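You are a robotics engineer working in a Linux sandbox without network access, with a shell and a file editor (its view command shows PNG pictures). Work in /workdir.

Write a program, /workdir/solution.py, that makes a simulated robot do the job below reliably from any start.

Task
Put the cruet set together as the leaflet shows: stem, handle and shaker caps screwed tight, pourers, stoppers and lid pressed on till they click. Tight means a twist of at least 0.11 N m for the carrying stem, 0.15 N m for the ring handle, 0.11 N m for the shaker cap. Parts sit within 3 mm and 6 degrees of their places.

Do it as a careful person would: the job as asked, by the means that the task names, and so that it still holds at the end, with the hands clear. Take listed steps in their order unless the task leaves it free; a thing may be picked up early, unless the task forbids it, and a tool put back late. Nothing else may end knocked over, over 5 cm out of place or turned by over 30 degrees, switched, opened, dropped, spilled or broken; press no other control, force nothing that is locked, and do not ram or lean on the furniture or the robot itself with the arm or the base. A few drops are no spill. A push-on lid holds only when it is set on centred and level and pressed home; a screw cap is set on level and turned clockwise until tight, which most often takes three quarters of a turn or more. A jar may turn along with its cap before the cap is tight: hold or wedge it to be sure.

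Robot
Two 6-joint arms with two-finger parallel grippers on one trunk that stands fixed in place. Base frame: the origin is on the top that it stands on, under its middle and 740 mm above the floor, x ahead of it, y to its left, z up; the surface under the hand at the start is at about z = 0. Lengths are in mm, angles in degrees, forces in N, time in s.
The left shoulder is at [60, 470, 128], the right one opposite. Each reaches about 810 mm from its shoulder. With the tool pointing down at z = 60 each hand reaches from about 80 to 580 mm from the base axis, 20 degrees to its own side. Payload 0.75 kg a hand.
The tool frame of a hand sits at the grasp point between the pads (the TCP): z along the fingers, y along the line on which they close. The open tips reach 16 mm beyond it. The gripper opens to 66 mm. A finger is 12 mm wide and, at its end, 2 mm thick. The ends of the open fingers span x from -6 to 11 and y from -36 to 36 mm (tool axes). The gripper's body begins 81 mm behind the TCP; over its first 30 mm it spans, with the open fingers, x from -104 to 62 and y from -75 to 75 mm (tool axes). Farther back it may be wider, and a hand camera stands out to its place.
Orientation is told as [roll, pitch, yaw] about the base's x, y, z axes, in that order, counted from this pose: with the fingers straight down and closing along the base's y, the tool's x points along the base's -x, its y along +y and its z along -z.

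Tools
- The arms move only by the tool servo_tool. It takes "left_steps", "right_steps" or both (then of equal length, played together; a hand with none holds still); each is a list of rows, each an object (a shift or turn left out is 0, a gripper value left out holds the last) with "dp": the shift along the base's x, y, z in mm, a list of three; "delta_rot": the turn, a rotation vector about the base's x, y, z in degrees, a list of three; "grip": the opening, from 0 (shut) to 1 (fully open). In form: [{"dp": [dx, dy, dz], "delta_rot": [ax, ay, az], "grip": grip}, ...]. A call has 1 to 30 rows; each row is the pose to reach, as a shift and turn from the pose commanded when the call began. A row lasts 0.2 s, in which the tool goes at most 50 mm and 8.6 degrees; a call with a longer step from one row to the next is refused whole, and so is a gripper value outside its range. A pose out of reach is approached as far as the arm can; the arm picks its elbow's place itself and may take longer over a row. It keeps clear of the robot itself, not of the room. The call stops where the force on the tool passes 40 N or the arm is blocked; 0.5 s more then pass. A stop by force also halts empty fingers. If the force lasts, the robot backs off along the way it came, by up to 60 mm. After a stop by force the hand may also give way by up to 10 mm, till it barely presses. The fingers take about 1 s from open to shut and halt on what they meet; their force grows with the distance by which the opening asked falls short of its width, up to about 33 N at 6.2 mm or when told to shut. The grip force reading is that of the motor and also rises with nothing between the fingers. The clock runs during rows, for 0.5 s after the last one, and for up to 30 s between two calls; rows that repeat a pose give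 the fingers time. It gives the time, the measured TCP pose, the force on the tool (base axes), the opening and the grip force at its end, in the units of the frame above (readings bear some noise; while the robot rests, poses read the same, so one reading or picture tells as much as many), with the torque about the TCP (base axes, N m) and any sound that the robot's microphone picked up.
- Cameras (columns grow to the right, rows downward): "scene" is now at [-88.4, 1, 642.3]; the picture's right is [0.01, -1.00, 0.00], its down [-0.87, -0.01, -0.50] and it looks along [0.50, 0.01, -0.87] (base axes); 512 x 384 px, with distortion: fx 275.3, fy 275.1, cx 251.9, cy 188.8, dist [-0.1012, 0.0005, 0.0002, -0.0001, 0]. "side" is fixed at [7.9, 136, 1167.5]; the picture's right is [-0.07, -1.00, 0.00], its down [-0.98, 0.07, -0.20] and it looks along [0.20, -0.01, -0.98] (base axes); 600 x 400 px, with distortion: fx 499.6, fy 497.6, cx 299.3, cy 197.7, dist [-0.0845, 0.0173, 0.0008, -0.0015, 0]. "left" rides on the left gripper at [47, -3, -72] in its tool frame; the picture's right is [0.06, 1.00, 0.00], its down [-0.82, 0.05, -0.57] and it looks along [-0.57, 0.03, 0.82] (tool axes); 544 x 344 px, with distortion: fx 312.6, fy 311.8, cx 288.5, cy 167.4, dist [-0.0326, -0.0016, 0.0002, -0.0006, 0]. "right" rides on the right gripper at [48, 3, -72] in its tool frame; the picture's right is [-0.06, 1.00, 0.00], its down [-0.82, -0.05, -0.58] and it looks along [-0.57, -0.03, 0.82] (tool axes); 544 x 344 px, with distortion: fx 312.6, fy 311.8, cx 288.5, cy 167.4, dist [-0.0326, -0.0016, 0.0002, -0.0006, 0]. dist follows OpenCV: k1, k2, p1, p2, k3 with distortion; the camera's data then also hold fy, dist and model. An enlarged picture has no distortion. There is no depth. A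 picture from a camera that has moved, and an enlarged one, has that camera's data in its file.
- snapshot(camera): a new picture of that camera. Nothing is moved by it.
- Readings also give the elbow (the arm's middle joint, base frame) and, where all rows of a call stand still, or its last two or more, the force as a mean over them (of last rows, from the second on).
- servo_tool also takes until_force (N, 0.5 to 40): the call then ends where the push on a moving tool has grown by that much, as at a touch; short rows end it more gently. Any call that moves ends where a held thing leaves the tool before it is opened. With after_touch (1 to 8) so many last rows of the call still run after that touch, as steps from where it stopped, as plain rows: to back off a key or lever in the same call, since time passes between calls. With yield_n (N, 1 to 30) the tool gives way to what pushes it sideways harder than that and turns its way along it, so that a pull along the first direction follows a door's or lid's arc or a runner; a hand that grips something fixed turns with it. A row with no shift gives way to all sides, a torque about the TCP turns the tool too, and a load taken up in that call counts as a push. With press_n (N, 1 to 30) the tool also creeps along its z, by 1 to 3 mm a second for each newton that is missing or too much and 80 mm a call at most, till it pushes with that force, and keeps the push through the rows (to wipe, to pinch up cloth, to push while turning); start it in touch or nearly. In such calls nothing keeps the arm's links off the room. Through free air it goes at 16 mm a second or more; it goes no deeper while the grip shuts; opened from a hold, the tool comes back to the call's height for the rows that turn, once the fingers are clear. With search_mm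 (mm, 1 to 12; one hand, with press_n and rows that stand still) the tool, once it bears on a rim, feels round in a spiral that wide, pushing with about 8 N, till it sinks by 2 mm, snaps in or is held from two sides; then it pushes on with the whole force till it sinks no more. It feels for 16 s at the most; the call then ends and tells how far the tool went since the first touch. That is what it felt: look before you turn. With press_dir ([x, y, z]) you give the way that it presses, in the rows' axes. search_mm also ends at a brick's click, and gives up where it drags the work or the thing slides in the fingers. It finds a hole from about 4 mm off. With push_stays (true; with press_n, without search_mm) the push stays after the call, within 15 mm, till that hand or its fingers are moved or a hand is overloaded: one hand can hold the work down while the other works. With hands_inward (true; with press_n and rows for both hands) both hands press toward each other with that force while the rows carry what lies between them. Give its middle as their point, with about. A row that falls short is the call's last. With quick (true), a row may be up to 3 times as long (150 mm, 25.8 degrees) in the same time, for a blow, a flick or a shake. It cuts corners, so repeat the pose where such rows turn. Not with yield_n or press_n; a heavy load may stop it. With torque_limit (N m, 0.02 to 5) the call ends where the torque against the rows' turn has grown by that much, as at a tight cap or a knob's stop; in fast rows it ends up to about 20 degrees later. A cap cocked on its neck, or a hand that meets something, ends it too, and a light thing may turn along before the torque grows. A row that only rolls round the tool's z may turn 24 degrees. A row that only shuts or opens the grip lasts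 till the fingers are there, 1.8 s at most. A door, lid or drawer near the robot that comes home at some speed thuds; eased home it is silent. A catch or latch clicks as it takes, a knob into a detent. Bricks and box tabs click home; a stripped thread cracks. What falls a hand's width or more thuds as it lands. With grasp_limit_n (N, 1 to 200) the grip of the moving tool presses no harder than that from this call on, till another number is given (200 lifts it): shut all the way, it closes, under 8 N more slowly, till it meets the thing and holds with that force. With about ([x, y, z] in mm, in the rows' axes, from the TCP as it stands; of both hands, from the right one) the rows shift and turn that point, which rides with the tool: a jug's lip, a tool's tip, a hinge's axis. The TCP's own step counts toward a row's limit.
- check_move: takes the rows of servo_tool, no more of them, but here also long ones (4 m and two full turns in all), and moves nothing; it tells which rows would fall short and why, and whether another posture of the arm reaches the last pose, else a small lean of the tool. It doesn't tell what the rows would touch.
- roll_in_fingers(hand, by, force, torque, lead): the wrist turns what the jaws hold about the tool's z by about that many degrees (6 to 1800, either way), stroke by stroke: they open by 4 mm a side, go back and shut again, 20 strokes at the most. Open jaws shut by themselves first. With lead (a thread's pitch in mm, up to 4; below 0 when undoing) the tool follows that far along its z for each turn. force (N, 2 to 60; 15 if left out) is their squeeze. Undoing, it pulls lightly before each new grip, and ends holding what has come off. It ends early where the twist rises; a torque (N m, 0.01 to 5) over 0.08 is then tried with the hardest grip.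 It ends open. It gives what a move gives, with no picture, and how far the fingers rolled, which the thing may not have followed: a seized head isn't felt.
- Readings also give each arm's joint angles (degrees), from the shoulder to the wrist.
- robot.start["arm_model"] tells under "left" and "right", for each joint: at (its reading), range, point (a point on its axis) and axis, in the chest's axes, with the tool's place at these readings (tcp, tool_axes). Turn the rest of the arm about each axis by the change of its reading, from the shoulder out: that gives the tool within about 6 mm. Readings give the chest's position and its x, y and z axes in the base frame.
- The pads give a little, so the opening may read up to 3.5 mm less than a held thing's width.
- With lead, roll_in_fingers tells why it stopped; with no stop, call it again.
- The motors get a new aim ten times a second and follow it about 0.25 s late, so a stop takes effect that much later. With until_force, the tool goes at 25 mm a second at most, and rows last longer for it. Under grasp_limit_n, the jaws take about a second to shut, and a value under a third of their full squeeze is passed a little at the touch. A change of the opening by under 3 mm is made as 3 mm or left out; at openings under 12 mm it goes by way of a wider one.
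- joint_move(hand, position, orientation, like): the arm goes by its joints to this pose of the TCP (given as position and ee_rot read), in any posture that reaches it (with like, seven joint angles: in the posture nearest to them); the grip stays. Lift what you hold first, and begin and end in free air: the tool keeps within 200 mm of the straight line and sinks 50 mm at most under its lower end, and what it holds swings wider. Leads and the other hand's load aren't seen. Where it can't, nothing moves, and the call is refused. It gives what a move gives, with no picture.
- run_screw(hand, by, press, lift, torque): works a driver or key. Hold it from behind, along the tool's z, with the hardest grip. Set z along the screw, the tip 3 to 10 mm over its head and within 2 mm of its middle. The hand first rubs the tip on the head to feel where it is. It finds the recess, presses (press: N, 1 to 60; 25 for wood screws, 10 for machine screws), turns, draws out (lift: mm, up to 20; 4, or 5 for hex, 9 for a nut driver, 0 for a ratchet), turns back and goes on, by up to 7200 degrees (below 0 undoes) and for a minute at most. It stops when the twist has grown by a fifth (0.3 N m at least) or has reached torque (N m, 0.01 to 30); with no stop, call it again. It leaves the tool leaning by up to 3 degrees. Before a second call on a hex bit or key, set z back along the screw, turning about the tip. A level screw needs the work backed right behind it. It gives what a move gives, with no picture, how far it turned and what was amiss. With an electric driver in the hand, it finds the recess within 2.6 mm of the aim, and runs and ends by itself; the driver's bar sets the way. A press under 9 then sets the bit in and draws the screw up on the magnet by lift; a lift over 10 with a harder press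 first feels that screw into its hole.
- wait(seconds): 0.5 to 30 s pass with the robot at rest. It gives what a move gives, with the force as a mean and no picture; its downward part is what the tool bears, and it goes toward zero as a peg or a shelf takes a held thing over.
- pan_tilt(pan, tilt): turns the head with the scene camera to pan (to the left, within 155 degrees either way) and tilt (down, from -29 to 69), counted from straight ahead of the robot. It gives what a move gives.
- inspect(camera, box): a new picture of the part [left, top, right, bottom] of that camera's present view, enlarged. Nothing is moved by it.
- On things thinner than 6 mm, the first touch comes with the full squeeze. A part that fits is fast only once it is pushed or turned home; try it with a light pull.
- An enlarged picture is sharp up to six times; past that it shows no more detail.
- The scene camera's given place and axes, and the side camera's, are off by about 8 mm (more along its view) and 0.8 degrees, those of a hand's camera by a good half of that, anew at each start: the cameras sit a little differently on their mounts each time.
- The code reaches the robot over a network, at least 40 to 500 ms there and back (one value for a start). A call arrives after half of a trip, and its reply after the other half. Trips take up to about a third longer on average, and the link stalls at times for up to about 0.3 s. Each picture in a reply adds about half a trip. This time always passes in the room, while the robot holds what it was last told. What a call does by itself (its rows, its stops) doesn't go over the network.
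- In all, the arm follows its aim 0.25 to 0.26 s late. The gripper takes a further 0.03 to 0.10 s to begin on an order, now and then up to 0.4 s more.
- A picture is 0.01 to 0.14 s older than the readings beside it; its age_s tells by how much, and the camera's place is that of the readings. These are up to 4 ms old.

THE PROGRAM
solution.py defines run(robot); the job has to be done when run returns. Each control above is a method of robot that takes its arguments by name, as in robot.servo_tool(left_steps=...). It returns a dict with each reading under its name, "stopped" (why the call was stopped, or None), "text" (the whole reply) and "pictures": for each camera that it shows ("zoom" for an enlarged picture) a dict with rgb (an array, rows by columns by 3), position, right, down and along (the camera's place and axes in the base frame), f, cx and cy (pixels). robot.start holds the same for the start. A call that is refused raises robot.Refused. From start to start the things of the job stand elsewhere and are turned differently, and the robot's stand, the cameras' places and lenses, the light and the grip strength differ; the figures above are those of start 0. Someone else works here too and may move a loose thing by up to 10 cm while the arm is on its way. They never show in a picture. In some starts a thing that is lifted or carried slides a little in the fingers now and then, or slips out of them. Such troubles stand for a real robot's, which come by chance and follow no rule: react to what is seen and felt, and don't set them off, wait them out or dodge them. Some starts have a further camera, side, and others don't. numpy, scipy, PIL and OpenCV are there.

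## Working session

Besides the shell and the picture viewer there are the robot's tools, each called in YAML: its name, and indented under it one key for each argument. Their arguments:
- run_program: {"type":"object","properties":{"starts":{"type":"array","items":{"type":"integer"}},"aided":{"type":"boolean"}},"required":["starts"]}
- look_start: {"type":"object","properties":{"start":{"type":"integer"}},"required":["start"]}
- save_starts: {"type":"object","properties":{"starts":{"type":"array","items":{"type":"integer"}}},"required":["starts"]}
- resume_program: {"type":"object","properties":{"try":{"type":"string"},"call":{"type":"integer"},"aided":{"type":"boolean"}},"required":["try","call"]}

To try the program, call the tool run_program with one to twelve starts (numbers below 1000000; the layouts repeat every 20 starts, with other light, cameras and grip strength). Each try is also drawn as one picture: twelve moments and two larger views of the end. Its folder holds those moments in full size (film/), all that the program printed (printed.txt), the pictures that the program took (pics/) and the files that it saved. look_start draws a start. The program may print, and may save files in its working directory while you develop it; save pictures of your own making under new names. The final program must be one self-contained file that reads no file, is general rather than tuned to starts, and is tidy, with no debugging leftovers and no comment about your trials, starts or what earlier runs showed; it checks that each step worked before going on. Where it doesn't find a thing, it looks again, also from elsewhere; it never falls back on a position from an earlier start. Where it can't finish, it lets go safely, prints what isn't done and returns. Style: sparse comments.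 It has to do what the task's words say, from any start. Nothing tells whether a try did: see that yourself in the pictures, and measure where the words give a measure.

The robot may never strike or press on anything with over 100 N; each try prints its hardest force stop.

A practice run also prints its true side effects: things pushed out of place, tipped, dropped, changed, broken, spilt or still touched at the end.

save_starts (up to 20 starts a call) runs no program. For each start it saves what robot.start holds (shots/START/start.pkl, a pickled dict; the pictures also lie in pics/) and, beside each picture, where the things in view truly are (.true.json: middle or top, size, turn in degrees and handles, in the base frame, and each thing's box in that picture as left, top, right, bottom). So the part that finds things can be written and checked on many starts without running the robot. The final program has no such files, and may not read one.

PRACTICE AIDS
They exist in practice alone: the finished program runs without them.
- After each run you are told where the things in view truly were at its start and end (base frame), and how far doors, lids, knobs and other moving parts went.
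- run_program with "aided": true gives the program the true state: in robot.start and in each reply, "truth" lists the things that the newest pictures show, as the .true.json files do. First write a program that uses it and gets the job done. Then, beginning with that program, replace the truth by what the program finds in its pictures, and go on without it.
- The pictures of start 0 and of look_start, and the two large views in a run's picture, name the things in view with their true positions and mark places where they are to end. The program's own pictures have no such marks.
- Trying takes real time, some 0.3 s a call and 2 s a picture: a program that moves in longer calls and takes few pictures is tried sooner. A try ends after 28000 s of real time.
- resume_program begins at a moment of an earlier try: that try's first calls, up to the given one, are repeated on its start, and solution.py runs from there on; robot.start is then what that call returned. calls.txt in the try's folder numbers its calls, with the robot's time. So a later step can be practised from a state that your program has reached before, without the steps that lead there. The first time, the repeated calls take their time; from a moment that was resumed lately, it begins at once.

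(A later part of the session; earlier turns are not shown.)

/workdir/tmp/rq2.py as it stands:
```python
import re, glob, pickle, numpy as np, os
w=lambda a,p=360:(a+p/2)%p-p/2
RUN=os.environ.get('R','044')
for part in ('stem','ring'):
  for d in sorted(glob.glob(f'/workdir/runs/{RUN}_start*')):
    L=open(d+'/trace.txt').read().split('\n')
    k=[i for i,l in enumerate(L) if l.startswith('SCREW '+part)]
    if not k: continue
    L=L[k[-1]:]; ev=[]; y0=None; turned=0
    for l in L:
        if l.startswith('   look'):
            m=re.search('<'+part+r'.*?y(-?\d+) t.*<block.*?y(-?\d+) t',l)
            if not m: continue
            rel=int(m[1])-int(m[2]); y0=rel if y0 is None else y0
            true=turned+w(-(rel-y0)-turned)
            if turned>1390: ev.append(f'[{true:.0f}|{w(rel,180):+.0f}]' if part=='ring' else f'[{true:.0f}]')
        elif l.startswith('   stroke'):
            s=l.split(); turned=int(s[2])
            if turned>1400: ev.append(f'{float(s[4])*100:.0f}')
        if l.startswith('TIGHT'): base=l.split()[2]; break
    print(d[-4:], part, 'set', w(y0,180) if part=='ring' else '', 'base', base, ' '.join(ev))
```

run_program:
  starts: [1112,1113,1114,1116,1117,1118,1119,1120,1125,1127,1128,1129]
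  aided: true

```text
start 1112: the program ran to its end; ended at 561 s after 301 calls; force stops 0; side effects: none; picture: runs/046_start1112/film.png
truly, at the start (base frame, mm): cruet block middle [265.0, -5.0, 23.0], turned -85.0 degrees; oil cruet middle [351.0, 297.0, 57.0], turned -87.0 degrees; vinegar cruet middle [355.0, -295.0, 50.0], turned -90.0 degrees; salt shaker middle [190.0, 304.0, 35.0], turned -87.0 degrees; pepper shaker middle [195.0, -310.0, 35.0], turned -90.0 degrees; toothpick pot middle [197.0, 182.0, 39.0], turned -87.0 degrees; carrying stem middle [371.0, 193.0, 69.0], turned -87.0 degrees; ring handle middle [370.0, -195.0, 34.0], turned -90.0 degrees; oil pourer middle [313.0, 237.0, 17.0], turned -176.0 degrees; oil stopper middle [273.0, 248.0, 15.0], turned -87.0 degrees; vinegar pourer middle [275.0, -310.0, 24.0], turned -90.0 degrees; vinegar stopper middle [275.0, -250.0, 15.0], turned -90.0 degrees; shaker cap middle [194.0, 244.0, 11.0], turned -87.0 degrees; shaker cap middle [195.0, -250.0, 11.0], turned -90.0 degrees; toothpick lid middle [195.0, -188.0, 14.0], turned -90.0 degrees; parts tray middle [278.0, 248.0, 9.0], turned -87.0 degrees
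truly, at the end (base frame, mm): cruet block middle [267.0, -12.0, 23.0], turned -89.0 degrees; oil cruet middle [351.0, 297.0, 57.0], turned -87.0 degrees; vinegar cruet middle [354.0, -296.0, 50.0], turned -90.0 degrees; salt shaker middle [190.0, 304.0, 35.0], turned -87.0 degrees; pepper shaker middle [194.0, -311.0, 35.0], turned -90.0 degrees; toothpick pot middle [196.0, 182.0, 39.0], turned -87.0 degrees; carrying stem middle [303.0, -12.0, 100.0], turned -159.0 degrees; ring handle middle [303.0, -12.0, 185.0], turned 98.0 degrees; oil pourer middle [311.0, 247.0, 17.0], turned 98.0 degrees; oil stopper middle [273.0, 248.0, 15.0], turned -87.0 degrees; vinegar pourer middle [274.0, -311.0, 24.0], turned -90.0 degrees; vinegar stopper middle [274.0, -251.0, 15.0], turned -90.0 degrees; shaker cap middle [193.0, 244.0, 11.0], turned -87.0 degrees; shaker cap middle [194.0, -251.0, 11.0], turned -90.0 degrees; toothpick lid middle [194.0, -189.0, 14.0], turned -90.0 degrees; parts tray middle [279.0, -251.0, 9.0], turned -90.0 degrees
Not done: oil cruet, vinegar cruet, oil pourer, vinegar pourer, oil stopper, vinegar stopper, salt shaker, pepper shaker, salt cap, pepper cap, pot, lid

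start 1113: the program ran to its end; ended at 564 s after 320 calls; force stops 0; side effects: none; picture: runs/046_start1113/film.png
truly, at the start (base frame, mm): cruet block middle [325.0, 0.0, 23.0], turned -29.0 degrees; oil cruet middle [405.0, 295.0, 57.0], turned -90.0 degrees; vinegar cruet middle [405.0, -295.0, 50.0], turned -90.0 degrees; salt shaker middle [245.0, 310.0, 35.0], turned -90.0 degrees; pepper shaker middle [245.0, -310.0, 35.0], turned -90.0 degrees; toothpick pot middle [245.0, 188.0, 39.0], turned -90.0 degrees; carrying stem middle [420.0, 190.0, 69.0], turned -90.0 degrees; ring handle middle [420.0, -195.0, 34.0], turned -90.0 degrees; oil pourer middle [298.0, 314.0, 17.0], turned -122.0 degrees; oil stopper middle [385.0, 239.0, 12.0], turned -94.0 degrees; vinegar pourer middle [325.0, -310.0, 24.0], turned -90.0 degrees; vinegar stopper middle [364.0, -219.0, 12.0], turned 3.0 degrees; shaker cap middle [245.0, 250.0, 11.0], turned -90.0 degrees; shaker cap middle [245.0, -250.0, 11.0], turned -90.0 degrees; toothpick lid middle [245.0, -188.0, 14.0], turned -90.0 degrees; parts tray middle [330.0, 250.0, 9.0], turned -90.0 degrees
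truly, at the end (base frame, mm): cruet block middle [326.0, 13.0, 23.0], turned -25.0 degrees; oil cruet middle [405.0, 295.0, 57.0], turned -90.0 degrees; vinegar cruet middle [404.0, -295.0, 50.0], turned -90.0 degrees; salt shaker middle [245.0, 310.0, 35.0], turned -90.0 degrees; pepper shaker middle [244.0, -311.0, 35.0], turned -90.0 degrees; toothpick pot middle [245.0, 188.0, 39.0], turned -90.0 degrees; carrying stem middle [342.0, 45.0, 100.0], turned -144.0 degrees; ring handle middle [342.0, 45.0, 185.0], turned -65.0 degrees; oil pourer middle [299.0, 313.0, 17.0], turned -66.0 degrees; oil stopper middle [387.0, 238.0, 12.0], turned -33.0 degrees; vinegar pourer middle [324.0, -310.0, 24.0], turned -90.0 degrees; vinegar stopper middle [364.0, -222.0, 12.0], turned -71.0 degrees; shaker cap middle [245.0, 250.0, 11.0], turned -90.0 degrees; shaker cap middle [244.0, -251.0, 11.0], turned -90.0 degrees; toothpick lid middle [244.0, -189.0, 14.0], turned -90.0 degrees; parts tray middle [330.0, 250.0, 9.0], turned -90.0 degrees
Not done: oil cruet, vinegar cruet, oil pourer, vinegar pourer, oil stopper, vinegar stopper, salt shaker, pepper shaker, salt cap, pepper cap, pot, lid

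start 1114: the program ran to its end; ended at 663 s after 375 calls; force stops 0; side effects: none; picture: runs/046_start1114/film.png
truly, at the start (base frame, mm): cruet block middle [286.0, -49.0, 23.0], turned -24.0 degrees; oil cruet middle [402.0, 235.0, 57.0], turned -90.0 degrees; vinegar cruet middle [405.0, -345.0, 50.0], turned -90.0 degrees; salt shaker middle [242.0, 249.0, 35.0], turned -90.0 degrees; pepper shaker middle [245.0, -360.0, 35.0], turned -90.0 degrees; toothpick pot middle [243.0, 127.0, 39.0], turned -90.0 degrees; carrying stem middle [418.0, 130.0, 69.0], turned -90.0 degrees; ring handle middle [420.0, -245.0, 34.0], turned -90.0 degrees; oil pourer middle [342.0, 236.0, 17.0], turned 14.0 degrees; oil stopper middle [290.0, 238.0, 12.0], turned 110.0 degrees; vinegar pourer middle [297.0, -384.0, 17.0], turned -148.0 degrees; vinegar stopper middle [301.0, -308.0, 12.0], turned -103.0 degrees; shaker cap middle [242.0, 189.0, 11.0], turned -90.0 degrees; shaker cap middle [245.0, -300.0, 11.0], turned -90.0 degrees; toothpick lid middle [245.0, -238.0, 14.0], turned -90.0 degrees; parts tray middle [330.0, -300.0, 9.0], turned -90.0 degrees
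truly, at the end (base frame, mm): cruet block middle [286.0, -50.0, 23.0], turned -24.0 degrees; oil cruet middle [401.0, 236.0, 57.0], turned -89.0 degrees; vinegar cruet middle [404.0, -346.0, 50.0], turned -90.0 degrees; salt shaker middle [241.0, 250.0, 35.0], turned -89.0 degrees; pepper shaker middle [244.0, -361.0, 35.0], turned -90.0 degrees; toothpick pot middle [242.0, 128.0, 39.0], turned -89.0 degrees; carrying stem middle [301.0, -17.0, 100.0], turned -160.0 degrees; ring handle middle [301.0, -17.0, 185.0], turned -140.0 degrees; oil pourer middle [341.0, 238.0, 17.0], turned 14.0 degrees; oil stopper middle [289.0, 240.0, 12.0], turned 110.0 degrees; vinegar pourer middle [295.0, -385.0, 17.0], turned -148.0 degrees; vinegar stopper middle [299.0, -310.0, 12.0], turned -103.0 degrees; shaker cap middle [241.0, 190.0, 11.0], turned -89.0 degrees; shaker cap middle [244.0, -301.0, 11.0], turned -90.0 degrees; toothpick lid middle [243.0, -239.0, 14.0], turned -90.0 degrees; parts tray middle [328.0, -301.0, 9.0], turned -90.0 degrees
Not done: oil cruet, vinegar cruet, oil pourer, vinegar pourer, oil stopper, vinegar stopper, salt shaker, pepper shaker, salt cap, pepper cap, pot, lid

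start 1116: the program ran to its end; ended at 506 s after 268 calls; force stops 0; side effects: none; picture: runs/046_start1116/film.png
truly, at the start (base frame, mm): cruet block middle [266.0, -66.0, 23.0], turned -12.0 degrees; oil cruet middle [350.0, 237.0, 57.0], turned -89.0 degrees; vinegar cruet middle [365.0, -341.0, 50.0], turned -87.0 degrees; salt shaker middle [190.0, 250.0, 35.0], turned -89.0 degrees; pepper shaker middle [206.0, -363.0, 35.0], turned -87.0 degrees; toothpick pot middle [191.0, 128.0, 39.0], turned -89.0 degrees; carrying stem middle [366.0, 132.0, 69.0], turned -89.0 degrees; ring handle middle [376.0, -240.0, 34.0], turned -87.0 degrees; oil pourer middle [320.0, 173.0, 17.0], turned -154.0 degrees; oil stopper middle [252.0, 241.0, 12.0], turned 48.0 degrees; vinegar pourer middle [286.0, -360.0, 24.0], turned -87.0 degrees; vinegar stopper middle [280.0, -272.0, 12.0], turned -172.0 degrees; shaker cap middle [190.0, 190.0, 11.0], turned -89.0 degrees; shaker cap middle [203.0, -303.0, 11.0], turned -87.0 degrees; toothpick lid middle [201.0, -241.0, 14.0], turned -87.0 degrees; parts tray middle [275.0, 191.0, 9.0], turned -89.0 degrees
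truly, at the end (base frame, mm): cruet block middle [265.0, -67.0, 23.0], turned -13.0 degrees; oil cruet middle [350.0, 237.0, 57.0], turned -89.0 degrees; vinegar cruet middle [364.0, -342.0, 50.0], turned -87.0 degrees; salt shaker middle [189.0, 251.0, 35.0], turned -89.0 degrees; pepper shaker middle [205.0, -364.0, 35.0], turned -87.0 degrees; toothpick pot middle [191.0, 129.0, 39.0], turned -89.0 degrees; carrying stem middle [274.0, -32.0, 100.0], turned -162.0 degrees; ring handle middle [274.0, -32.0, 185.0], turned -17.0 degrees; oil pourer middle [323.0, 164.0, 17.0], turned -68.0 degrees; oil stopper middle [253.0, 242.0, 12.0], turned 27.0 degrees; vinegar pourer middle [285.0, -360.0, 24.0], turned -87.0 degrees; vinegar stopper middle [278.0, -275.0, 12.0], turned -100.0 degrees; shaker cap middle [190.0, 191.0, 11.0], turned -89.0 degrees; shaker cap middle [202.0, -304.0, 11.0], turned -87.0 degrees; toothpick lid middle [200.0, -242.0, 14.0], turned -87.0 degrees; parts tray middle [287.0, -300.0, 9.0], turned -87.0 degrees
Not done: oil cruet, vinegar cruet, oil pourer, vinegar pourer, oil stopper, vinegar stopper, salt shaker, pepper shaker, salt cap, pepper cap, pot, lid

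start 1117: the program ran to its end; ended at 575 s after 319 calls; force stops 0; side effects: none; picture: runs/046_start1117/film.png
truly, at the start (base frame, mm): cruet block middle [342.0, -47.0, 23.0], turned -76.0 degrees; oil cruet middle [457.0, 249.0, 57.0], turned -90.0 degrees; vinegar cruet middle [455.0, -345.0, 50.0], turned -90.0 degrees; salt shaker middle [297.0, 264.0, 35.0], turned -90.0 degrees; pepper shaker middle [295.0, -360.0, 35.0], turned -90.0 degrees; toothpick pot middle [297.0, 142.0, 39.0], turned -90.0 degrees; carrying stem middle [472.0, 144.0, 69.0], turned -90.0 degrees; ring handle middle [470.0, -245.0, 34.0], turned -90.0 degrees; oil pourer middle [377.0, 264.0, 24.0], turned -90.0 degrees; oil stopper middle [377.0, 204.0, 15.0], turned -90.0 degrees; vinegar pourer middle [375.0, -360.0, 24.0], turned -90.0 degrees; vinegar stopper middle [364.0, -310.0, 12.0], turned 37.0 degrees; shaker cap middle [297.0, 204.0, 11.0], turned -90.0 degrees; shaker cap middle [295.0, -300.0, 11.0], turned -90.0 degrees; toothpick lid middle [295.0, -238.0, 14.0], turned -90.0 degrees; parts tray middle [382.0, 204.0, 9.0], turned -90.0 degrees
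truly, at the end (base frame, mm): cruet block middle [340.0, -57.0, 23.0], turned -81.0 degrees; oil cruet middle [456.0, 250.0, 57.0], turned -90.0 degrees; vinegar cruet middle [453.0, -346.0, 50.0], turned -90.0 degrees; salt shaker middle [296.0, 264.0, 35.0], turned -90.0 degrees; pepper shaker middle [293.0, -361.0, 35.0], turned -90.0 degrees; toothpick pot middle [296.0, 142.0, 39.0], turned -90.0 degrees; carrying stem middle [376.0, -52.0, 100.0], turned -157.0 degrees; ring handle middle [376.0, -52.0, 185.0], turned 100.0 degrees; oil pourer middle [376.0, 265.0, 24.0], turned -90.0 degrees; oil stopper middle [376.0, 205.0, 15.0], turned -90.0 degrees; vinegar pourer middle [373.0, -361.0, 24.0], turned -90.0 degrees; vinegar stopper middle [361.0, -310.0, 12.0], turned 144.0 degrees; shaker cap middle [296.0, 204.0, 11.0], turned -90.0 degrees; shaker cap middle [294.0, -301.0, 11.0], turned -90.0 degrees; toothpick lid middle [294.0, -239.0, 14.0], turned -90.0 degrees; parts tray middle [378.0, -301.0, 9.0], turned -90.0 degrees
Not done: oil cruet, vinegar cruet, oil pourer, vinegar pourer, oil stopper, vinegar stopper, salt shaker, pepper shaker, salt cap, pepper cap, pot, lid

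start 1118: the program ran to its end; ended at 696 s after 344 calls; force stops 0; side effects: none; picture: runs/046_start1118/film.png
truly, at the start (base frame, mm): cruet block middle [296.0, -20.0, 23.0], turned -10.0 degrees; oil cruet middle [407.0, 245.0, 57.0], turned -89.0 degrees; vinegar cruet middle [401.0, -317.0, 50.0], turned -86.0 degrees; salt shaker middle [246.0, 257.0, 35.0], turned -89.0 degrees; pepper shaker middle [243.0, -344.0, 35.0], turned -86.0 degrees; toothpick pot middle [248.0, 135.0, 39.0], turned -89.0 degrees; carrying stem middle [423.0, 140.0, 69.0], turned -89.0 degrees; ring handle middle [409.0, -216.0, 34.0], turned -86.0 degrees; oil pourer middle [350.0, 236.0, 17.0], turned -90.0 degrees; oil stopper middle [356.0, 172.0, 12.0], turned -147.0 degrees; vinegar pourer middle [304.0, -320.0, 17.0], turned 100.0 degrees; vinegar stopper middle [344.0, -298.0, 12.0], turned -143.0 degrees; shaker cap middle [247.0, 197.0, 11.0], turned -89.0 degrees; shaker cap middle [239.0, -284.0, 11.0], turned -86.0 degrees; toothpick lid middle [234.0, -222.0, 14.0], turned -86.0 degrees; parts tray middle [323.0, -277.0, 9.0], turned -86.0 degrees
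truly, at the end (base frame, mm): cruet block middle [296.0, -17.0, 23.0], turned -10.0 degrees; oil cruet middle [406.0, 245.0, 57.0], turned -89.0 degrees; vinegar cruet middle [400.0, -317.0, 50.0], turned -86.0 degrees; salt shaker middle [245.0, 257.0, 35.0], turned -89.0 degrees; pepper shaker middle [242.0, -345.0, 35.0], turned -86.0 degrees; toothpick pot middle [248.0, 135.0, 39.0], turned -89.0 degrees; carrying stem middle [303.0, 18.0, 100.0], turned -159.0 degrees; ring handle middle [303.0, 18.0, 185.0], turned -6.0 degrees; oil pourer middle [358.0, 236.0, 17.0], turned -4.0 degrees; oil stopper middle [357.0, 171.0, 12.0], turned -43.0 degrees; vinegar pourer middle [302.0, -321.0, 17.0], turned 100.0 degrees; vinegar stopper middle [343.0, -299.0, 12.0], turned -143.0 degrees; shaker cap middle [246.0, 197.0, 11.0], turned -89.0 degrees; shaker cap middle [237.0, -285.0, 11.0], turned -86.0 degrees; toothpick lid middle [233.0, -223.0, 14.0], turned -86.0 degrees; parts tray middle [322.0, -278.0, 9.0], turned -86.0 degrees
Not done: oil cruet, vinegar cruet, oil pourer, vinegar pourer, oil stopper, vinegar stopper, salt shaker, pepper shaker, salt cap, pepper cap, pot, lid

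start 1119: the program ran to its end; ended at 566 s after 323 calls; force stops 0; side effects: none; picture: runs/046_start1119/film.png
truly, at the start (base frame, mm): cruet block middle [271.0, -58.0, 23.0], turned -98.0 degrees; oil cruet middle [362.0, 243.0, 57.0], turned -95.0 degrees; vinegar cruet middle [355.0, -342.0, 50.0], turned -89.0 degrees; salt shaker middle [204.0, 272.0, 35.0], turned -95.0 degrees; pepper shaker middle [196.0, -360.0, 35.0], turned -89.0 degrees; toothpick pot middle [194.0, 151.0, 39.0], turned -95.0 degrees; carrying stem middle [368.0, 137.0, 69.0], turned -95.0 degrees; ring handle middle [368.0, -242.0, 34.0], turned -89.0 degrees; oil pourer middle [284.0, 265.0, 24.0], turned -95.0 degrees; oil stopper middle [279.0, 205.0, 15.0], turned -95.0 degrees; vinegar pourer middle [276.0, -359.0, 24.0], turned -89.0 degrees; vinegar stopper middle [317.0, -282.0, 12.0], turned -15.0 degrees; shaker cap middle [199.0, 212.0, 11.0], turned -95.0 degrees; shaker cap middle [194.0, -300.0, 11.0], turned -89.0 degrees; toothpick lid middle [193.0, -238.0, 14.0], turned -89.0 degrees; parts tray middle [279.0, -298.0, 9.0], turned -89.0 degrees
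truly, at the end (base frame, mm): cruet block middle [272.0, -58.0, 23.0], turned -98.0 degrees; oil cruet middle [362.0, 245.0, 57.0], turned -95.0 degrees; vinegar cruet middle [355.0, -342.0, 50.0], turned -89.0 degrees; salt shaker middle [204.0, 273.0, 35.0], turned -95.0 degrees; pepper shaker middle [195.0, -360.0, 35.0], turned -89.0 degrees; toothpick pot middle [193.0, 152.0, 39.0], turned -95.0 degrees; carrying stem middle [307.0, -63.0, 100.0], turned -170.0 degrees; ring handle middle [307.0, -63.0, 185.0], turned -121.0 degrees; oil pourer middle [283.0, 266.0, 24.0], turned -95.0 degrees; oil stopper middle [278.0, 207.0, 15.0], turned -95.0 degrees; vinegar pourer middle [275.0, -359.0, 24.0], turned -89.0 degrees; vinegar stopper middle [317.0, -284.0, 12.0], turned -93.0 degrees; shaker cap middle [198.0, 213.0, 11.0], turned -95.0 degrees; shaker cap middle [194.0, -300.0, 11.0], turned -89.0 degrees; toothpick lid middle [193.0, -238.0, 14.0], turned -89.0 degrees; parts tray middle [279.0, -299.0, 9.0], turned -89.0 degrees
Not done: oil cruet, vinegar cruet, oil pourer, vinegar pourer, oil stopper, vinegar stopper, salt shaker, pepper shaker, salt cap, pepper cap, pot, lid

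start 1120: the program ran to its end; ended at 719 s after 355 calls; force stops 0; side effects: none; picture: runs/046_start1120/film.png
truly, at the start (base frame, mm): cruet block middle [259.0, -60.0, 23.0], turned 4.0 degrees; oil cruet middle [358.0, 249.0, 57.0], turned -87.0 degrees; vinegar cruet middle [376.0, -329.0, 50.0], turned -82.0 degrees; salt shaker middle [197.0, 257.0, 35.0], turned -87.0 degrees; pepper shaker middle [220.0, -367.0, 35.0], turned -82.0 degrees; toothpick pot middle [203.0, 135.0, 39.0], turned -87.0 degrees; carrying stem middle [377.0, 145.0, 69.0], turned -87.0 degrees; ring handle middle [377.0, -228.0, 34.0], turned -82.0 degrees; oil pourer middle [277.0, 260.0, 24.0], turned -87.0 degrees; oil stopper middle [280.0, 200.0, 15.0], turned -87.0 degrees; vinegar pourer middle [277.0, -315.0, 17.0], turned -122.0 degrees; vinegar stopper middle [320.0, -310.0, 12.0], turned 105.0 degrees; shaker cap middle [200.0, 197.0, 11.0], turned -87.0 degrees; shaker cap middle [211.0, -308.0, 11.0], turned -82.0 degrees; toothpick lid middle [203.0, -247.0, 14.0], turned -82.0 degrees; parts tray middle [296.0, -296.0, 9.0], turned -82.0 degrees
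truly, at the end (base frame, mm): cruet block middle [256.0, -60.0, 23.0], turned 6.0 degrees; oil cruet middle [357.0, 250.0, 57.0], turned -87.0 degrees; vinegar cruet middle [376.0, -330.0, 50.0], turned -82.0 degrees; salt shaker middle [196.0, 257.0, 35.0], turned -87.0 degrees; pepper shaker middle [220.0, -368.0, 35.0], turned -82.0 degrees; toothpick pot middle [202.0, 135.0, 39.0], turned -87.0 degrees; carrying stem middle [253.0, -24.0, 100.0], turned -154.0 degrees; ring handle middle [253.0, -24.0, 185.0], turned 2.0 degrees; oil pourer middle [276.0, 261.0, 24.0], turned -87.0 degrees; oil stopper middle [279.0, 201.0, 15.0], turned -87.0 degrees; vinegar pourer middle [276.0, -316.0, 17.0], turned -76.0 degrees; vinegar stopper middle [321.0, -309.0, 12.0], turned 28.0 degrees; shaker cap middle [199.0, 197.0, 11.0], turned -87.0 degrees; shaker cap middle [211.0, -309.0, 11.0], turned -82.0 degrees; toothpick lid middle [202.0, -247.0, 14.0], turned -82.0 degrees; parts tray middle [295.0, -296.0, 9.0], turned -82.0 degrees
Not done: oil cruet, vinegar cruet, oil pourer, vinegar pourer, oil stopper, vinegar stopper, salt shaker, pepper shaker, salt cap, pepper cap, pot, lid

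start 1125: the program ran to its end; ended at 515 s after 270 calls; force stops 0; side effects: none; picture: runs/046_start1125/film.png
truly, at the start (base frame, mm): cruet block middle [273.0, -30.0, 23.0], turned 9.0 degrees; oil cruet middle [355.0, 245.0, 57.0], turned -90.0 degrees; vinegar cruet middle [349.0, -342.0, 50.0], turned -91.0 degrees; salt shaker middle [195.0, 260.0, 35.0], turned -90.0 degrees; pepper shaker middle [189.0, -356.0, 35.0], turned -91.0 degrees; toothpick pot middle [195.0, 138.0, 39.0], turned -90.0 degrees; carrying stem middle [370.0, 140.0, 69.0], turned -90.0 degrees; ring handle middle [365.0, -243.0, 34.0], turned -91.0 degrees; oil pourer middle [275.0, 260.0, 24.0], turned -90.0 degrees; oil stopper middle [281.0, 186.0, 12.0], turned 100.0 degrees; vinegar pourer middle [269.0, -357.0, 24.0], turned -91.0 degrees; vinegar stopper middle [292.0, -305.0, 12.0], turned -110.0 degrees; shaker cap middle [195.0, 200.0, 11.0], turned -90.0 degrees; shaker cap middle [190.0, -296.0, 11.0], turned -91.0 degrees; toothpick lid middle [190.0, -234.0, 14.0], turned -91.0 degrees; leaflet middle [532.0, 262.0, 133.0], turned -91.0 degrees
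truly, at the end (base frame, mm): cruet block middle [271.0, -23.0, 23.0], turned 9.0 degrees; oil cruet middle [354.0, 246.0, 57.0], turned -90.0 degrees; vinegar cruet middle [348.0, -343.0, 50.0], turned -90.0 degrees; salt shaker middle [194.0, 261.0, 35.0], turned -90.0 degrees; pepper shaker middle [188.0, -357.0, 35.0], turned -90.0 degrees; toothpick pot middle [194.0, 139.0, 39.0], turned -90.0 degrees; carrying stem middle [266.0, 13.0, 100.0], turned -157.0 degrees; ring handle middle [266.0, 13.0, 185.0], turned 9.0 degrees; oil pourer middle [274.0, 261.0, 24.0], turned -90.0 degrees; oil stopper middle [282.0, 187.0, 12.0], turned 16.0 degrees; vinegar pourer middle [268.0, -357.0, 24.0], turned -90.0 degrees; vinegar stopper middle [289.0, -304.0, 12.0], turned 149.0 degrees; shaker cap middle [194.0, 201.0, 11.0], turned -90.0 degrees; shaker cap middle [189.0, -297.0, 11.0], turned -90.0 degrees; toothpick lid middle [189.0, -235.0, 14.0], turned -90.0 degrees; parts tray middle [274.0, -297.0, 9.0], turned -90.0 degrees
Not done: oil cruet, vinegar cruet, oil pourer, vinegar pourer, oil stopper, vinegar stopper, salt shaker, pepper shaker, salt cap, pepper cap, pot, lid

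start 1127: the program ran to its end; ended at 606 s after 288 calls; force stops 0; side effects: none; picture: runs/046_start1127/film.png
truly, at the start (base frame, mm): cruet block middle [278.0, -53.0, 23.0], turned -72.0 degrees; oil cruet middle [356.0, 247.0, 57.0], turned -100.0 degrees; vinegar cruet middle [365.0, -357.0, 50.0], turned -89.0 degrees; salt shaker middle [200.0, 289.0, 35.0], turned -100.0 degrees; pepper shaker middle [205.0, -374.0, 35.0], turned -89.0 degrees; toothpick pot middle [180.0, 169.0, 39.0], turned -100.0 degrees; carrying stem middle [353.0, 141.0, 69.0], turned -100.0 degrees; ring handle middle [379.0, -257.0, 34.0], turned -89.0 degrees; oil pourer middle [299.0, 192.0, 17.0], turned 173.0 degrees; oil stopper middle [241.0, 193.0, 12.0], turned -25.0 degrees; vinegar pourer middle [307.0, -342.0, 17.0], turned 80.0 degrees; vinegar stopper middle [250.0, -300.0, 12.0], turned -58.0 degrees; shaker cap middle [190.0, 230.0, 11.0], turned -100.0 degrees; shaker cap middle [204.0, -314.0, 11.0], turned -89.0 degrees; toothpick lid middle [204.0, -252.0, 14.0], turned -89.0 degrees; parts tray middle [289.0, -313.0, 9.0], turned -89.0 degrees
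truly, at the end (base frame, mm): cruet block middle [278.0, -52.0, 23.0], turned -72.0 degrees; oil cruet middle [355.0, 248.0, 57.0], turned -100.0 degrees; vinegar cruet middle [364.0, -358.0, 50.0], turned -89.0 degrees; salt shaker middle [200.0, 290.0, 35.0], turned -100.0 degrees; pepper shaker middle [204.0, -375.0, 35.0], turned -89.0 degrees; toothpick pot middle [179.0, 170.0, 39.0], turned -100.0 degrees; carrying stem middle [313.0, -41.0, 100.0], turned -172.0 degrees; ring handle middle [313.0, -41.0, 185.0], turned 110.0 degrees; oil pourer middle [298.0, 202.0, 17.0], turned 87.0 degrees; oil stopper middle [243.0, 194.0, 12.0], turned 0.0 degrees; vinegar pourer middle [307.0, -342.0, 17.0], turned 26.0 degrees; vinegar stopper middle [252.0, -301.0, 12.0], turned -19.0 degrees; shaker cap middle [190.0, 231.0, 11.0], turned -100.0 degrees; shaker cap middle [204.0, -315.0, 11.0], turned -89.0 degrees; toothpick lid middle [203.0, -253.0, 14.0], turned -89.0 degrees; parts tray middle [288.0, -314.0, 9.0], turned -89.0 degrees
Not done: oil cruet, vinegar cruet, oil pourer, vinegar pourer, oil stopper, vinegar stopper, salt shaker, pepper shaker, salt cap, pepper cap, pot, lid

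start 1128: the program ran to its end; ended at 499 s after 268 calls; force stops 0; side effects: none; picture: runs/046_start1128/film.png
truly, at the start (base frame, mm): cruet block middle [235.0, -77.0, 23.0], turned 174.0 degrees; oil cruet middle [355.0, 245.0, 57.0], turned -90.0 degrees; vinegar cruet middle [362.0, -346.0, 50.0], turned -92.0 degrees; salt shaker middle [195.0, 260.0, 35.0], turned -90.0 degrees; pepper shaker middle [202.0, -357.0, 35.0], turned -92.0 degrees; toothpick pot middle [195.0, 138.0, 39.0], turned -90.0 degrees; carrying stem middle [370.0, 140.0, 69.0], turned -90.0 degrees; ring handle middle [380.0, -247.0, 34.0], turned -92.0 degrees; oil pourer middle [275.0, 260.0, 24.0], turned -90.0 degrees; oil stopper middle [279.0, 172.0, 12.0], turned 175.0 degrees; vinegar pourer middle [260.0, -316.0, 17.0], turned 12.0 degrees; vinegar stopper middle [308.0, -292.0, 12.0], turned -6.0 degrees; shaker cap middle [195.0, 200.0, 11.0], turned -90.0 degrees; shaker cap middle [204.0, -297.0, 11.0], turned -92.0 degrees; toothpick lid middle [205.0, -235.0, 14.0], turned -92.0 degrees; parts tray middle [289.0, -299.0, 9.0], turned -92.0 degrees
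truly, at the end (base frame, mm): cruet block middle [234.0, -79.0, 23.0], turned 174.0 degrees; oil cruet middle [354.0, 246.0, 57.0], turned -90.0 degrees; vinegar cruet middle [362.0, -347.0, 50.0], turned -92.0 degrees; salt shaker middle [194.0, 261.0, 35.0], turned -90.0 degrees; pepper shaker middle [202.0, -357.0, 35.0], turned -92.0 degrees; toothpick pot middle [194.0, 139.0, 39.0], turned -90.0 degrees; carrying stem middle [230.0, -115.0, 100.0], turned -172.0 degrees; ring handle middle [230.0, -115.0, 185.0], turned 177.0 degrees; oil pourer middle [274.0, 261.0, 24.0], turned -90.0 degrees; oil stopper middle [278.0, 175.0, 12.0], turned 92.0 degrees; vinegar pourer middle [260.0, -317.0, 17.0], turned -34.0 degrees; vinegar stopper middle [309.0, -293.0, 12.0], turned -29.0 degrees; shaker cap middle [194.0, 201.0, 11.0], turned -90.0 degrees; shaker cap middle [203.0, -297.0, 11.0], turned -92.0 degrees; toothpick lid middle [205.0, -235.0, 14.0], turned -92.0 degrees; parts tray middle [288.0, -300.0, 9.0], turned -92.0 degrees
Not done: oil cruet, vinegar cruet, oil pourer, vinegar pourer, oil stopper, vinegar stopper, salt shaker, pepper shaker, salt cap, pepper cap, pot, lid

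start 1129: the program ran to its end; ended at 678 s after 351 calls; force stops 0; side effects: none; picture: runs/046_start1129/film.png
truly, at the start (base frame, mm): cruet block middle [243.0, -19.0, 23.0], turned 3.0 degrees; oil cruet middle [362.0, 289.0, 57.0], turned -94.0 degrees; vinegar cruet middle [368.0, -295.0, 50.0], turned -90.0 degrees; salt shaker middle [203.0, 315.0, 35.0], turned -94.0 degrees; pepper shaker middle [208.0, -310.0, 35.0], turned -90.0 degrees; toothpick pot middle [195.0, 193.0, 39.0], turned -94.0 degrees; carrying stem middle [370.0, 184.0, 69.0], turned -94.0 degrees; ring handle middle [383.0, -195.0, 34.0], turned -90.0 degrees; oil pourer middle [283.0, 310.0, 24.0], turned -94.0 degrees; oil stopper middle [326.0, 234.0, 12.0], turned -94.0 degrees; vinegar pourer middle [262.0, -319.0, 17.0], turned -64.0 degrees; vinegar stopper middle [288.0, -250.0, 15.0], turned -90.0 degrees; shaker cap middle [199.0, 255.0, 11.0], turned -94.0 degrees; shaker cap middle [208.0, -250.0, 11.0], turned -90.0 degrees; toothpick lid middle [208.0, -188.0, 14.0], turned -90.0 degrees; parts tray middle [293.0, -250.0, 9.0], turned -90.0 degrees
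truly, at the end (base frame, mm): cruet block middle [239.0, -10.0, 23.0], turned 4.0 degrees; oil cruet middle [361.0, 290.0, 57.0], turned -94.0 degrees; vinegar cruet middle [368.0, -295.0, 50.0], turned -90.0 degrees; salt shaker middle [203.0, 315.0, 35.0], turned -94.0 degrees; pepper shaker middle [208.0, -310.0, 35.0], turned -90.0 degrees; toothpick pot middle [195.0, 194.0, 39.0], turned -94.0 degrees; carrying stem middle [237.0, 26.0, 100.0], turned -60.0 degrees; ring handle middle [237.0, 26.0, 185.0], turned 6.0 degrees; oil pourer middle [282.0, 310.0, 24.0], turned -94.0 degrees; oil stopper middle [324.0, 235.0, 12.0], turned 172.0 degrees; vinegar pourer middle [267.0, -317.0, 17.0], turned 20.0 degrees; vinegar stopper middle [288.0, -250.0, 15.0], turned -90.0 degrees; shaker cap middle [199.0, 255.0, 11.0], turned -94.0 degrees; shaker cap middle [208.0, -250.0, 11.0], turned -90.0 degrees; toothpick lid middle [208.0, -188.0, 14.0], turned -90.0 degrees; parts tray middle [284.0, 250.0, 9.0], turned -94.0 degrees
Not done: oil cruet, vinegar cruet, oil pourer, vinegar pourer, oil stopper, vinegar stopper, salt shaker, pepper shaker, salt cap, pepper cap, pot, lid
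```

```bash
cd /workdir && cp tmp/final_d.py solution.py && R=046 python3 - < tmp/rq2.py
```

```text
1112 stem set  base 9 12 8 13 11 15 25 25 33 35 [1440]
1113 stem set  base 12 13 16 22 26 28 29 39 35 [1440]
1114 stem set  base 11 13 13 15 9 17 23 20 27 28 27 22 15 16 31 [1438] 29 24 [1439]
1116 stem set  base 10 11 10 5 16 15 22 27 23 29 38 [1439]
1117 stem set  base 12 14 11 18 21 28 31 30 30 21 14 13 30 26 18 [1441] 15 19 32 [1441]
1118 stem set  base 13 13 10 11 18 24 27 32 32 33 34 26 21 [1439]
1119 stem set  base 13 13 20 23 26 30 28 27 22 19 24 25 28 19 16 [1440] 27 26 [1440]
1120 stem set  base 11 15 9 11 13 17 25 24 30 28 28 24 18 22 30 [1440] 29 [1440]
1125 stem set  base 11 8 19 19 22 26 33 28 35 27 28 [1440]
1127 stem set  base 13 15 22 24 31 36 37 [1441]
1128 stem set  base 13 14 22 19 25 24 36 34 [1440]
1129 stem set  base 10 11 19 24 29 28 27 23 17 14 19 30 31 [1440]
1112 ring set 0.0 base 12 18 24 16 11 [1421|+19] 22 29 32 40 [1433|+7]
1113 ring set -4.0 base 15 21 17 15 13 17 14 [1434|+2] 16 16 16 16 27 30 25 23 24 37 39 [1476|-40]
1114 ring set -5.0 base 11 10 9 16 14 13 14 15 12 12 15 12 9 13 7 13 12 13 [1498|-63] 10 14 13 13 13 10 21 18 11 13 29 35 36 [1551|+64]
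1116 ring set -4.0 base 12 21 19 9 4 23 25 26 39 43 [1440|-4]
1117 ring set -3.0 base 12 14 20 14 12 17 28 26 [1428|+9] 34 37 [1436|+1]
1118 ring set -4.0 base 14 24 30 24 19 22 35 35 [1432|+4]
1119 ring set -4.0 base 11 13 13 10 13 13 [1425|+11] 11 16 23 17 17 21 30 29 36 40 [1459|-23]
1120 ring set -3.0 base 13 19 19 18 15 26 32 29 41 43 [1441|-4]
1125 ring set -4.0 base 12 21 27 26 18 20 32 33 38 [1436|+0]
1127 ring set -4.0 base 13 13 22 23 20 17 24 25 32 [1429|+7] 40 [1434|+2]
1128 ring set -4.0 base 15 22 23 18 18 27 32 37 40 [1433|+3]
1129 ring set -4.0 base 11 18 15 16 25 28 34 36 [1434|+2]
```

```bash
cd /workdir && for s in 1113 1114 1119; do echo == $s; grep -A 500 "SCREW ring" runs/046_start$s/trace.txt | grep -E "SCREW|look|stroke|TIGHT|TEXT" | sed -E 's/err \[[^]]*\]//g' | cut -c1-130 | awk 'NR<=8 || /look/ || /TIGHT/ || /TEXT/'; done
```

```text
== 1113
SCREW ring 4.3 left 0 [[93.0, -207.0]] [341.8  42.  179.7 -46.6   0.  -10. ]
   look [342.2  41.5 159.4] 149 <ring 343,40 z159-219 y-31 t0 > <block 327,8 z0-46 y-27 t0 >
   look [342.2  41.9 159.3] 150 <ring 343,40 z159-219 y-31 t0 > <block 327,8 z0-46 y-27 t0 >
   stroke -15 -15 twist -0.12 [-0.3  0.4 -1.2] 
   stroke 100 85 twist 0.15 [ 0.6  1.2 -0.9] 
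   stroke 91 176 twist 0.15 [ 0.1  1.5 -0.9] 
   look [340.9  43.9 158.9] -26 <ring 342,42 z159-219 y153 t0 > <block 326,10 z0-46 y-26 t0 >
   stroke 100 276 twist 0.16 [ 0.5  0.3 -0.5] 
   look [340.8  44.1 158.7] 154 <ring 342,42 z158-218 y-26 t0 > <block 326,10 z0-46 y-26 t0 >
   look [340.6  44.1 158.2] -26 <ring 342,42 z158-218 y154 t0 > <block 326,10 z0-46 y-26 t0 >
   look [341.   44.1 157.7] 154 <ring 342,42 z157-217 y-26 t0 > <block 326,10 z0-46 y-26 t0 >
   look [340.5  45.9 157.3] -25 <ring 341,44 z157-217 y154 t0 > <block 326,12 z0-46 y-25 t0 >
   look [340.5  45.6 156.6] 155 <ring 341,44 z156-216 y-26 t0 > <block 326,12 z0-46 y-25 t0 >
   look [340.4  46.8 155.9] -25 <ring 342,45 z156-216 y154 t0 > <block 326,13 z0-46 y-25 t0 >
   look [340.3  47.1 156.2] 158 <ring 342,45 z155-215 y-23 t0 > <block 326,13 z0-46 y-25 t0 >
   look [341.  46. 154.] 119 <ring 342,45 z155-215 y-65 t0 > <block 326,13 z0-46 y-25 t0 >
TIGHT 1502 15 39
== 1114
SCREW ring 4.2 right 0 [[212.0, -88.0]] [299.3 -21.3 179.8  51.9   0.  -10. ]
   look [302.1 -21.9 159.4] 150 <ring 301,-17 z159-219 y-29 t0 > <block 286,-50 z0-46 y-24 t0 >
   look [300.7 -21.8 159.7] 151 <ring 301,-17 z159-219 y-29 t0 > <block 286,-50 z0-46 y-24 t0 >
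   stroke -15 -15 twist -0.07 [-0.1  0.2  0.8] 
   stroke 100 85 twist 0.1 [-0.1 -0.1 -0.1] 
   stroke 100 185 twist 0.15 [ 0.4  0.  -1.4] 
   stroke 54 239 twist 0.11 [ 0.5  0.2 -1.2] 
   look [301.2 -21.3 159.4] -88 <ring 301,-17 z159-219 y93 t0 > <block 286,-50 z0-46 y-24 t0 >
   look [301.  -21.5 158.9] 93 <ring 301,-17 z158-218 y-87 t0 > <block 286,-50 z0-46 y-24 t0 >
   look [301.1 -21.5 158.5] -87 <ring 301,-17 z158-218 y93 t0 > <block 286,-50 z0-46 y-24 t0 >
   look [301.1 -21.3 158.1] 93 <ring 301,-17 z157-217 y-86 t0 > <block 286,-50 z0-46 y-24 t0 >
   look [301.  -21.3 157.5] -87 <ring 301,-17 z157-217 y93 t0 > <block 286,-50 z0-46 y-24 t0 >
   look [301.  -21.5 157. ] 93 <ring 301,-17 z156-216 y-87 t0 > <block 286,-50 z0-46 y-24 t0 >
   look [301.1 -21.2 156.4] -87 <ring 301,-17 z156-216 y93 t0 > <block 286,-50 z0-46 y-24 t0 >
   look [300.9 -21.4 156. ] 93 <ring 301,-17 z155-215 y-87 t0 > <block 286,-50 z0-46 y-24 t0 >
   look [301.8 -21.8 155.9] 39 <ring 301,-17 z155-215 y-140 t0 > <block 286,-50 z0-46 y-24 t0 >
TIGHT 1580 11 36
== 1119
SCREW ring 3.8 right 0 [[209.0, -91.0]] [308.3 -66.4 178.4 -51.4   0.    0. ]
   look [307.5 -66.4 158.3] 78 <ring 307,-63 z159-219 y-102 t0 > <block 272,-58 z0-46 y-98 t0 >
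   look [306.9 -66.  158.8] 78 <ring 307,-63 z159-219 y-102 t0 > <block 272,-58 z0-46 y-98 t0 >
   stroke -15 -15 twist -0.07 [-0.2 -0.6 -2.3] 
   stroke 100 85 twist 0.14 [-0.3  0.1 -2.3] 
   stroke 84 169 twist 0.09 [ 0.1  0.6 -2.5] 
   look [307.  -66.  158.1] -91 <ring 307,-63 z159-219 y89 t0 > <block 272,-58 z0-46 y-98 t0 >
   stroke 100 269 twist 0.11 [ 0.9 -0.3 -3. ] 
   look [307.3 -65.6 157.5] 89 <ring 307,-63 z158-218 y-91 t0 > <block 272,-58 z0-46 y-98 t0 >
   look [307.3 -66.  157.2] -91 <ring 307,-63 z158-218 y90 t0 > <block 272,-58 z0-46 y-98 t0 >
   look [307.5 -65.5 156.6] 89 <ring 307,-63 z157-217 y-90 t0 > <block 272,-58 z0-46 y-98 t0 >
   look [307.3 -65.6 156.2] -90 <ring 307,-63 z157-217 y90 t0 > <block 272,-58 z0-46 y-98 t0 >
   look [307.6 -65.3 155.4] 90 <ring 307,-63 z156-216 y-90 t0 > <block 272,-58 z0-46 y-98 t0 >
   look [307.4 -65.3 154.7] -90 <ring 307,-63 z156-216 y90 t0 > <block 272,-58 z0-46 y-98 t0 >
   look [307.2 -65.3 154.6] 93 <ring 307,-63 z155-215 y-87 t0 > <block 272,-58 z0-46 y-98 t0 >
   look [307.5 -66.7 154.4] 59 <ring 307,-63 z155-215 y-121 t0 > <block 272,-58 z0-46 y-98 t0 >
TIGHT 1490 11 40
```

```bash
cd /workdir; grep -n "def peck" -A 18 src/job.py; cat > tmp/rq5.py <<'EOF'
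import re, glob, pickle, numpy as np, os
w=lambda a,p=360:(a+p/2)%p-p/2
rows=[]
for run in ('027','032','039','044','045'):
 for part in ('stem','ring'):
  for d in sorted(glob.glob(f'/workdir/runs/{run}_start*')):
    L=open(d+'/trace.txt').read().split('\n')
    k=[i for i,l in enumerate(L) if l.startswith('SCREW '+part)]
    if not k: continue
    k=k[-1]; y0=None; turned=0; back=None
    for l in L[k:]:
        if l.startswith(('   look','   back')):
            m=re.search('<'+part+r'.*?y(-?\d+) t.*<block.*?y(-?\d+) t',l)
            if not m: continue
            rel=int(m[1])-int(m[2]); y0=rel if y0 is None else y0
            if l.startswith('   back'): back=w(rel-y0)
            true=turned+w(-(rel-y0)-turned)
        elif l.startswith('   stroke'): turned=int(l.split()[2])
        if l.startswith('TIGHT'): break
    late=back>10 if back is not None else true>1445
    s=[i for i,l in enumerate(L[:k]) if l.startswith('   seated '+part)][-1]
    p=[i for i,l in enumerate(L[:s]) if l.startswith('   peck')][-1]
    c=[l for l in L[:p] if l.startswith('#')][-1]
    F=eval(re.search(r'F=(\[.*?\])',c)[1]); M=eval(re.search(r'M=(\[.*?\])',c)[1])
    pk=L[p].split(None,2); v=np.array(re.search(r'\[(.*?)\]',L[p])[1].split(),float)
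    rows.append((part,late,d[-13:],F,float(pk[1]),v,int(re.search(r'pecks (\d+)',L[s])[1])))
for part in ('stem','ring'):
  for late in (False,True):
    R=[r for r in rows if r[0]==part and r[1]==late]
    print(part,'late' if late else 'caught',len(R))
    print('  Fz',sorted(round(r[3][2]) for r in R))
    print('  last peck',sorted(r[4] for r in R))
    print('  z left',sorted(float(r[5][2]) for r in R))
    print('  lateral',sorted(round(float(np.hypot(*r[5][:2])),1) for r in R))
    print('  pecks',sorted(r[6] for r in R))
EOF
python3 - < tmp/rq5.py
```

```text
536:    def peck(self, arm, put, clear):
537-        """Lowers the held part from over the mouth to its seat; if it meets the rim, lifts it and tells where.
538-
539-        A tall part is pressed only lightly, or it would swing between the pads.
540-        """
541-        part, depth = arm.load, arm.load.seat.depth
542-        floor, here = (put @ arm.in_hand)[2, 3], shifted(put, (depth + 4) * Z)
543-        arm.settle(here, arm.in_hand[:3, 3], (4,) if part.pose[2, 3] < floor + depth + 18 else (9, 4))
544-        log('   above', (part.pose - put @ arm.in_hand)[:3, 3])
545-        for height in (depth - 2.5, depth - 5, depth - 7.5, -2):
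546-            arm.glide(here, shifted(put, height * Z), stride=3)
547-            here, left = shifted(put, height * Z), part.pose[2, 3] - floor
548-            if left > depth - 2.7 and left - height > (3.2 if part.kind.height > 60 else 4.7):
549-                break
550-        log('   peck', round(height - depth, 1), (part.pose - put @ arm.in_hand)[:3, 3], 'mouth', round(depth, 1))
551-        tool = arm.pose
552-        if left < min(6, depth - 3.5):
553-            arm.command([arm.aim_for(tool, force=2)] * 2)
554-            return None
stem caught 33
  Fz [2, 5, 5, 6, 7, 7, 8, 8, 9, 9, 9, 9, 10, 10, 10, 10, 11, 11, 11, 11, 11, 11, 11, 11, 11, 11, 12, 12, 12, 13, 13, 13, 14]
  last peck [-13.0, -13.0, -13.0, -13.0, -13.0, -13.0, -13.0, -13.0, -13.0, -13.0, -13.0, -13.0, -13.0, -13.0, -13.0, -13.0, -13.0, -13.0, -13.0, -13.0, -13.0, -13.0, -13.0, -13.0, -13.0, -13.0, -13.0, -13.0, -13.0, -13.0, -13.0, -13.0, -13.0]
  z left [2.1, 2.8, 2.9, 3.3, 3.4, 3.5, 3.6, 3.6, 3.9, 3.9, 3.9, 3.9, 4.0, 4.1, 4.1, 4.2, 4.2, 4.2, 4.3, 4.4, 4.4, 4.4, 4.4, 4.4, 4.5, 4.5, 4.5, 4.6, 4.6, 4.6, 4.8, 5.0, 5.0]
  lateral [0.3, 0.4, 0.5, 0.5, 0.6, 0.7, 0.7, 0.7, 0.8, 0.8, 0.8, 0.9, 1.1, 1.1, 1.1, 1.2, 1.2, 1.3, 1.3, 1.3, 1.4, 1.4, 1.5, 1.5, 1.5, 1.8, 1.8, 1.8, 1.9, 2.0, 2.1, 2.2, 4.2]
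  pecks [1, 1, 1, 1, 1, 1, 1, 1, 1, 1, 1, 1, 1, 1, 1, 1, 1, 2, 2, 2, 2, 2, 2, 3, 4, 5, 5, 5, 5, 5, 9, 9, 12]
stem late 23
  Fz [6, 7, 7, 8, 8, 9, 10, 10, 10, 10, 10, 11, 11, 11, 11, 11, 11, 12, 12, 12, 12, 13, 14]
  last peck [-13.0, -13.0, -13.0, -13.0, -13.0, -13.0, -13.0, -13.0, -13.0, -13.0, -13.0, -13.0, -13.0, -13.0, -13.0, -13.0, -13.0, -13.0, -13.0, -13.0, -13.0, -13.0, -13.0]
  z left [2.1, 3.3, 3.4, 3.6, 3.7, 3.8, 3.8, 3.8, 3.8, 3.9, 4.1, 4.2, 4.2, 4.2, 4.3, 4.3, 4.3, 4.4, 4.4, 4.5, 4.5, 4.8, 5.2]
  lateral [0.2, 0.2, 0.3, 0.4, 0.5, 0.6, 0.6, 0.6, 0.7, 0.7, 0.8, 0.9, 0.9, 0.9, 0.9, 1.1, 1.2, 1.3, 1.3, 1.4, 1.5, 1.8, 2.5]
  pecks [1, 1, 1, 1, 1, 1, 1, 1, 1, 1, 1, 1, 1, 1, 1, 1, 1, 2, 2, 2, 3, 4, 8]
ring caught 44
  Fz [2, 5, 5, 6, 6, 6, 6, 6, 7, 7, 7, 8, 8, 8, 9, 9, 9, 10, 10, 10, 10, 10, 10, 10, 10, 10, 10, 10, 11, 11, 11, 11, 11, 11, 11, 12, 12, 12, 12, 12, 12, 12, 13, 14]
  last peck [-12.0, -12.0, -12.0, -12.0, -12.0, -12.0, -12.0, -12.0, -12.0, -12.0, -12.0, -12.0, -12.0, -12.0, -12.0, -12.0, -12.0, -12.0, -12.0, -12.0, -12.0, -12.0, -12.0, -12.0, -12.0, -12.0, -12.0, -12.0, -12.0, -12.0, -12.0, -12.0, -12.0, -12.0, -12.0, -12.0, -12.0, -12.0, -12.0, -12.0, -12.0, -12.0, -12.0, -12.0]
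  z left [2.9, 3.1, 3.2, 3.4, 3.4, 3.4, 3.4, 3.5, 3.5, 3.5, 3.5, 3.6, 3.6, 3.6, 3.6, 3.6, 3.7, 3.7, 3.7, 3.8, 3.8, 3.8, 3.9, 3.9, 3.9, 4.0, 4.0, 4.1, 4.1, 4.1, 4.2, 4.3, 4.3, 4.4, 4.4, 4.4, 4.4, 4.5, 4.7, 4.7, 4.9, 5.0, 5.1, 5.6]
  lateral [0.0, 0.1, 0.1, 0.1, 0.2, 0.3, 0.3, 0.4, 0.4, 0.4, 0.4, 0.4, 0.4, 0.4, 0.4, 0.4, 0.5, 0.5, 0.5, 0.5, 0.5, 0.5, 0.6, 0.6, 0.6, 0.6, 0.6, 0.6, 0.6, 0.6, 0.7, 0.7, 0.7, 0.7, 0.8, 0.8, 0.9, 0.9, 0.9, 1.0, 1.2, 1.2, 1.3, 1.7]
  pecks [1, 1, 1, 1, 1, 1, 1, 1, 1, 1, 1, 1, 1, 1, 1, 1, 1, 1, 1, 1, 1, 1, 1, 1, 2, 2, 2, 2, 2, 2, 2, 3, 3, 3, 3, 4, 4, 4, 5, 6, 7, 8, 8, 9]
ring late 10
  Fz [4, 7, 8, 9, 9, 11, 11, 11, 12, 12]
  last peck [-12.0, -12.0, -12.0, -12.0, -12.0, -12.0, -12.0, -12.0, -12.0, -12.0]
  z left [2.3, 3.1, 3.2, 3.3, 3.7, 4.2, 4.2, 4.3, 4.4, 4.9]
  lateral [0.1, 0.3, 0.4, 0.6, 0.6, 0.9, 0.9, 1.0, 1.0, 1.1]
  pecks [1, 1, 1, 1, 1, 1, 2, 2, 4, 8]
```

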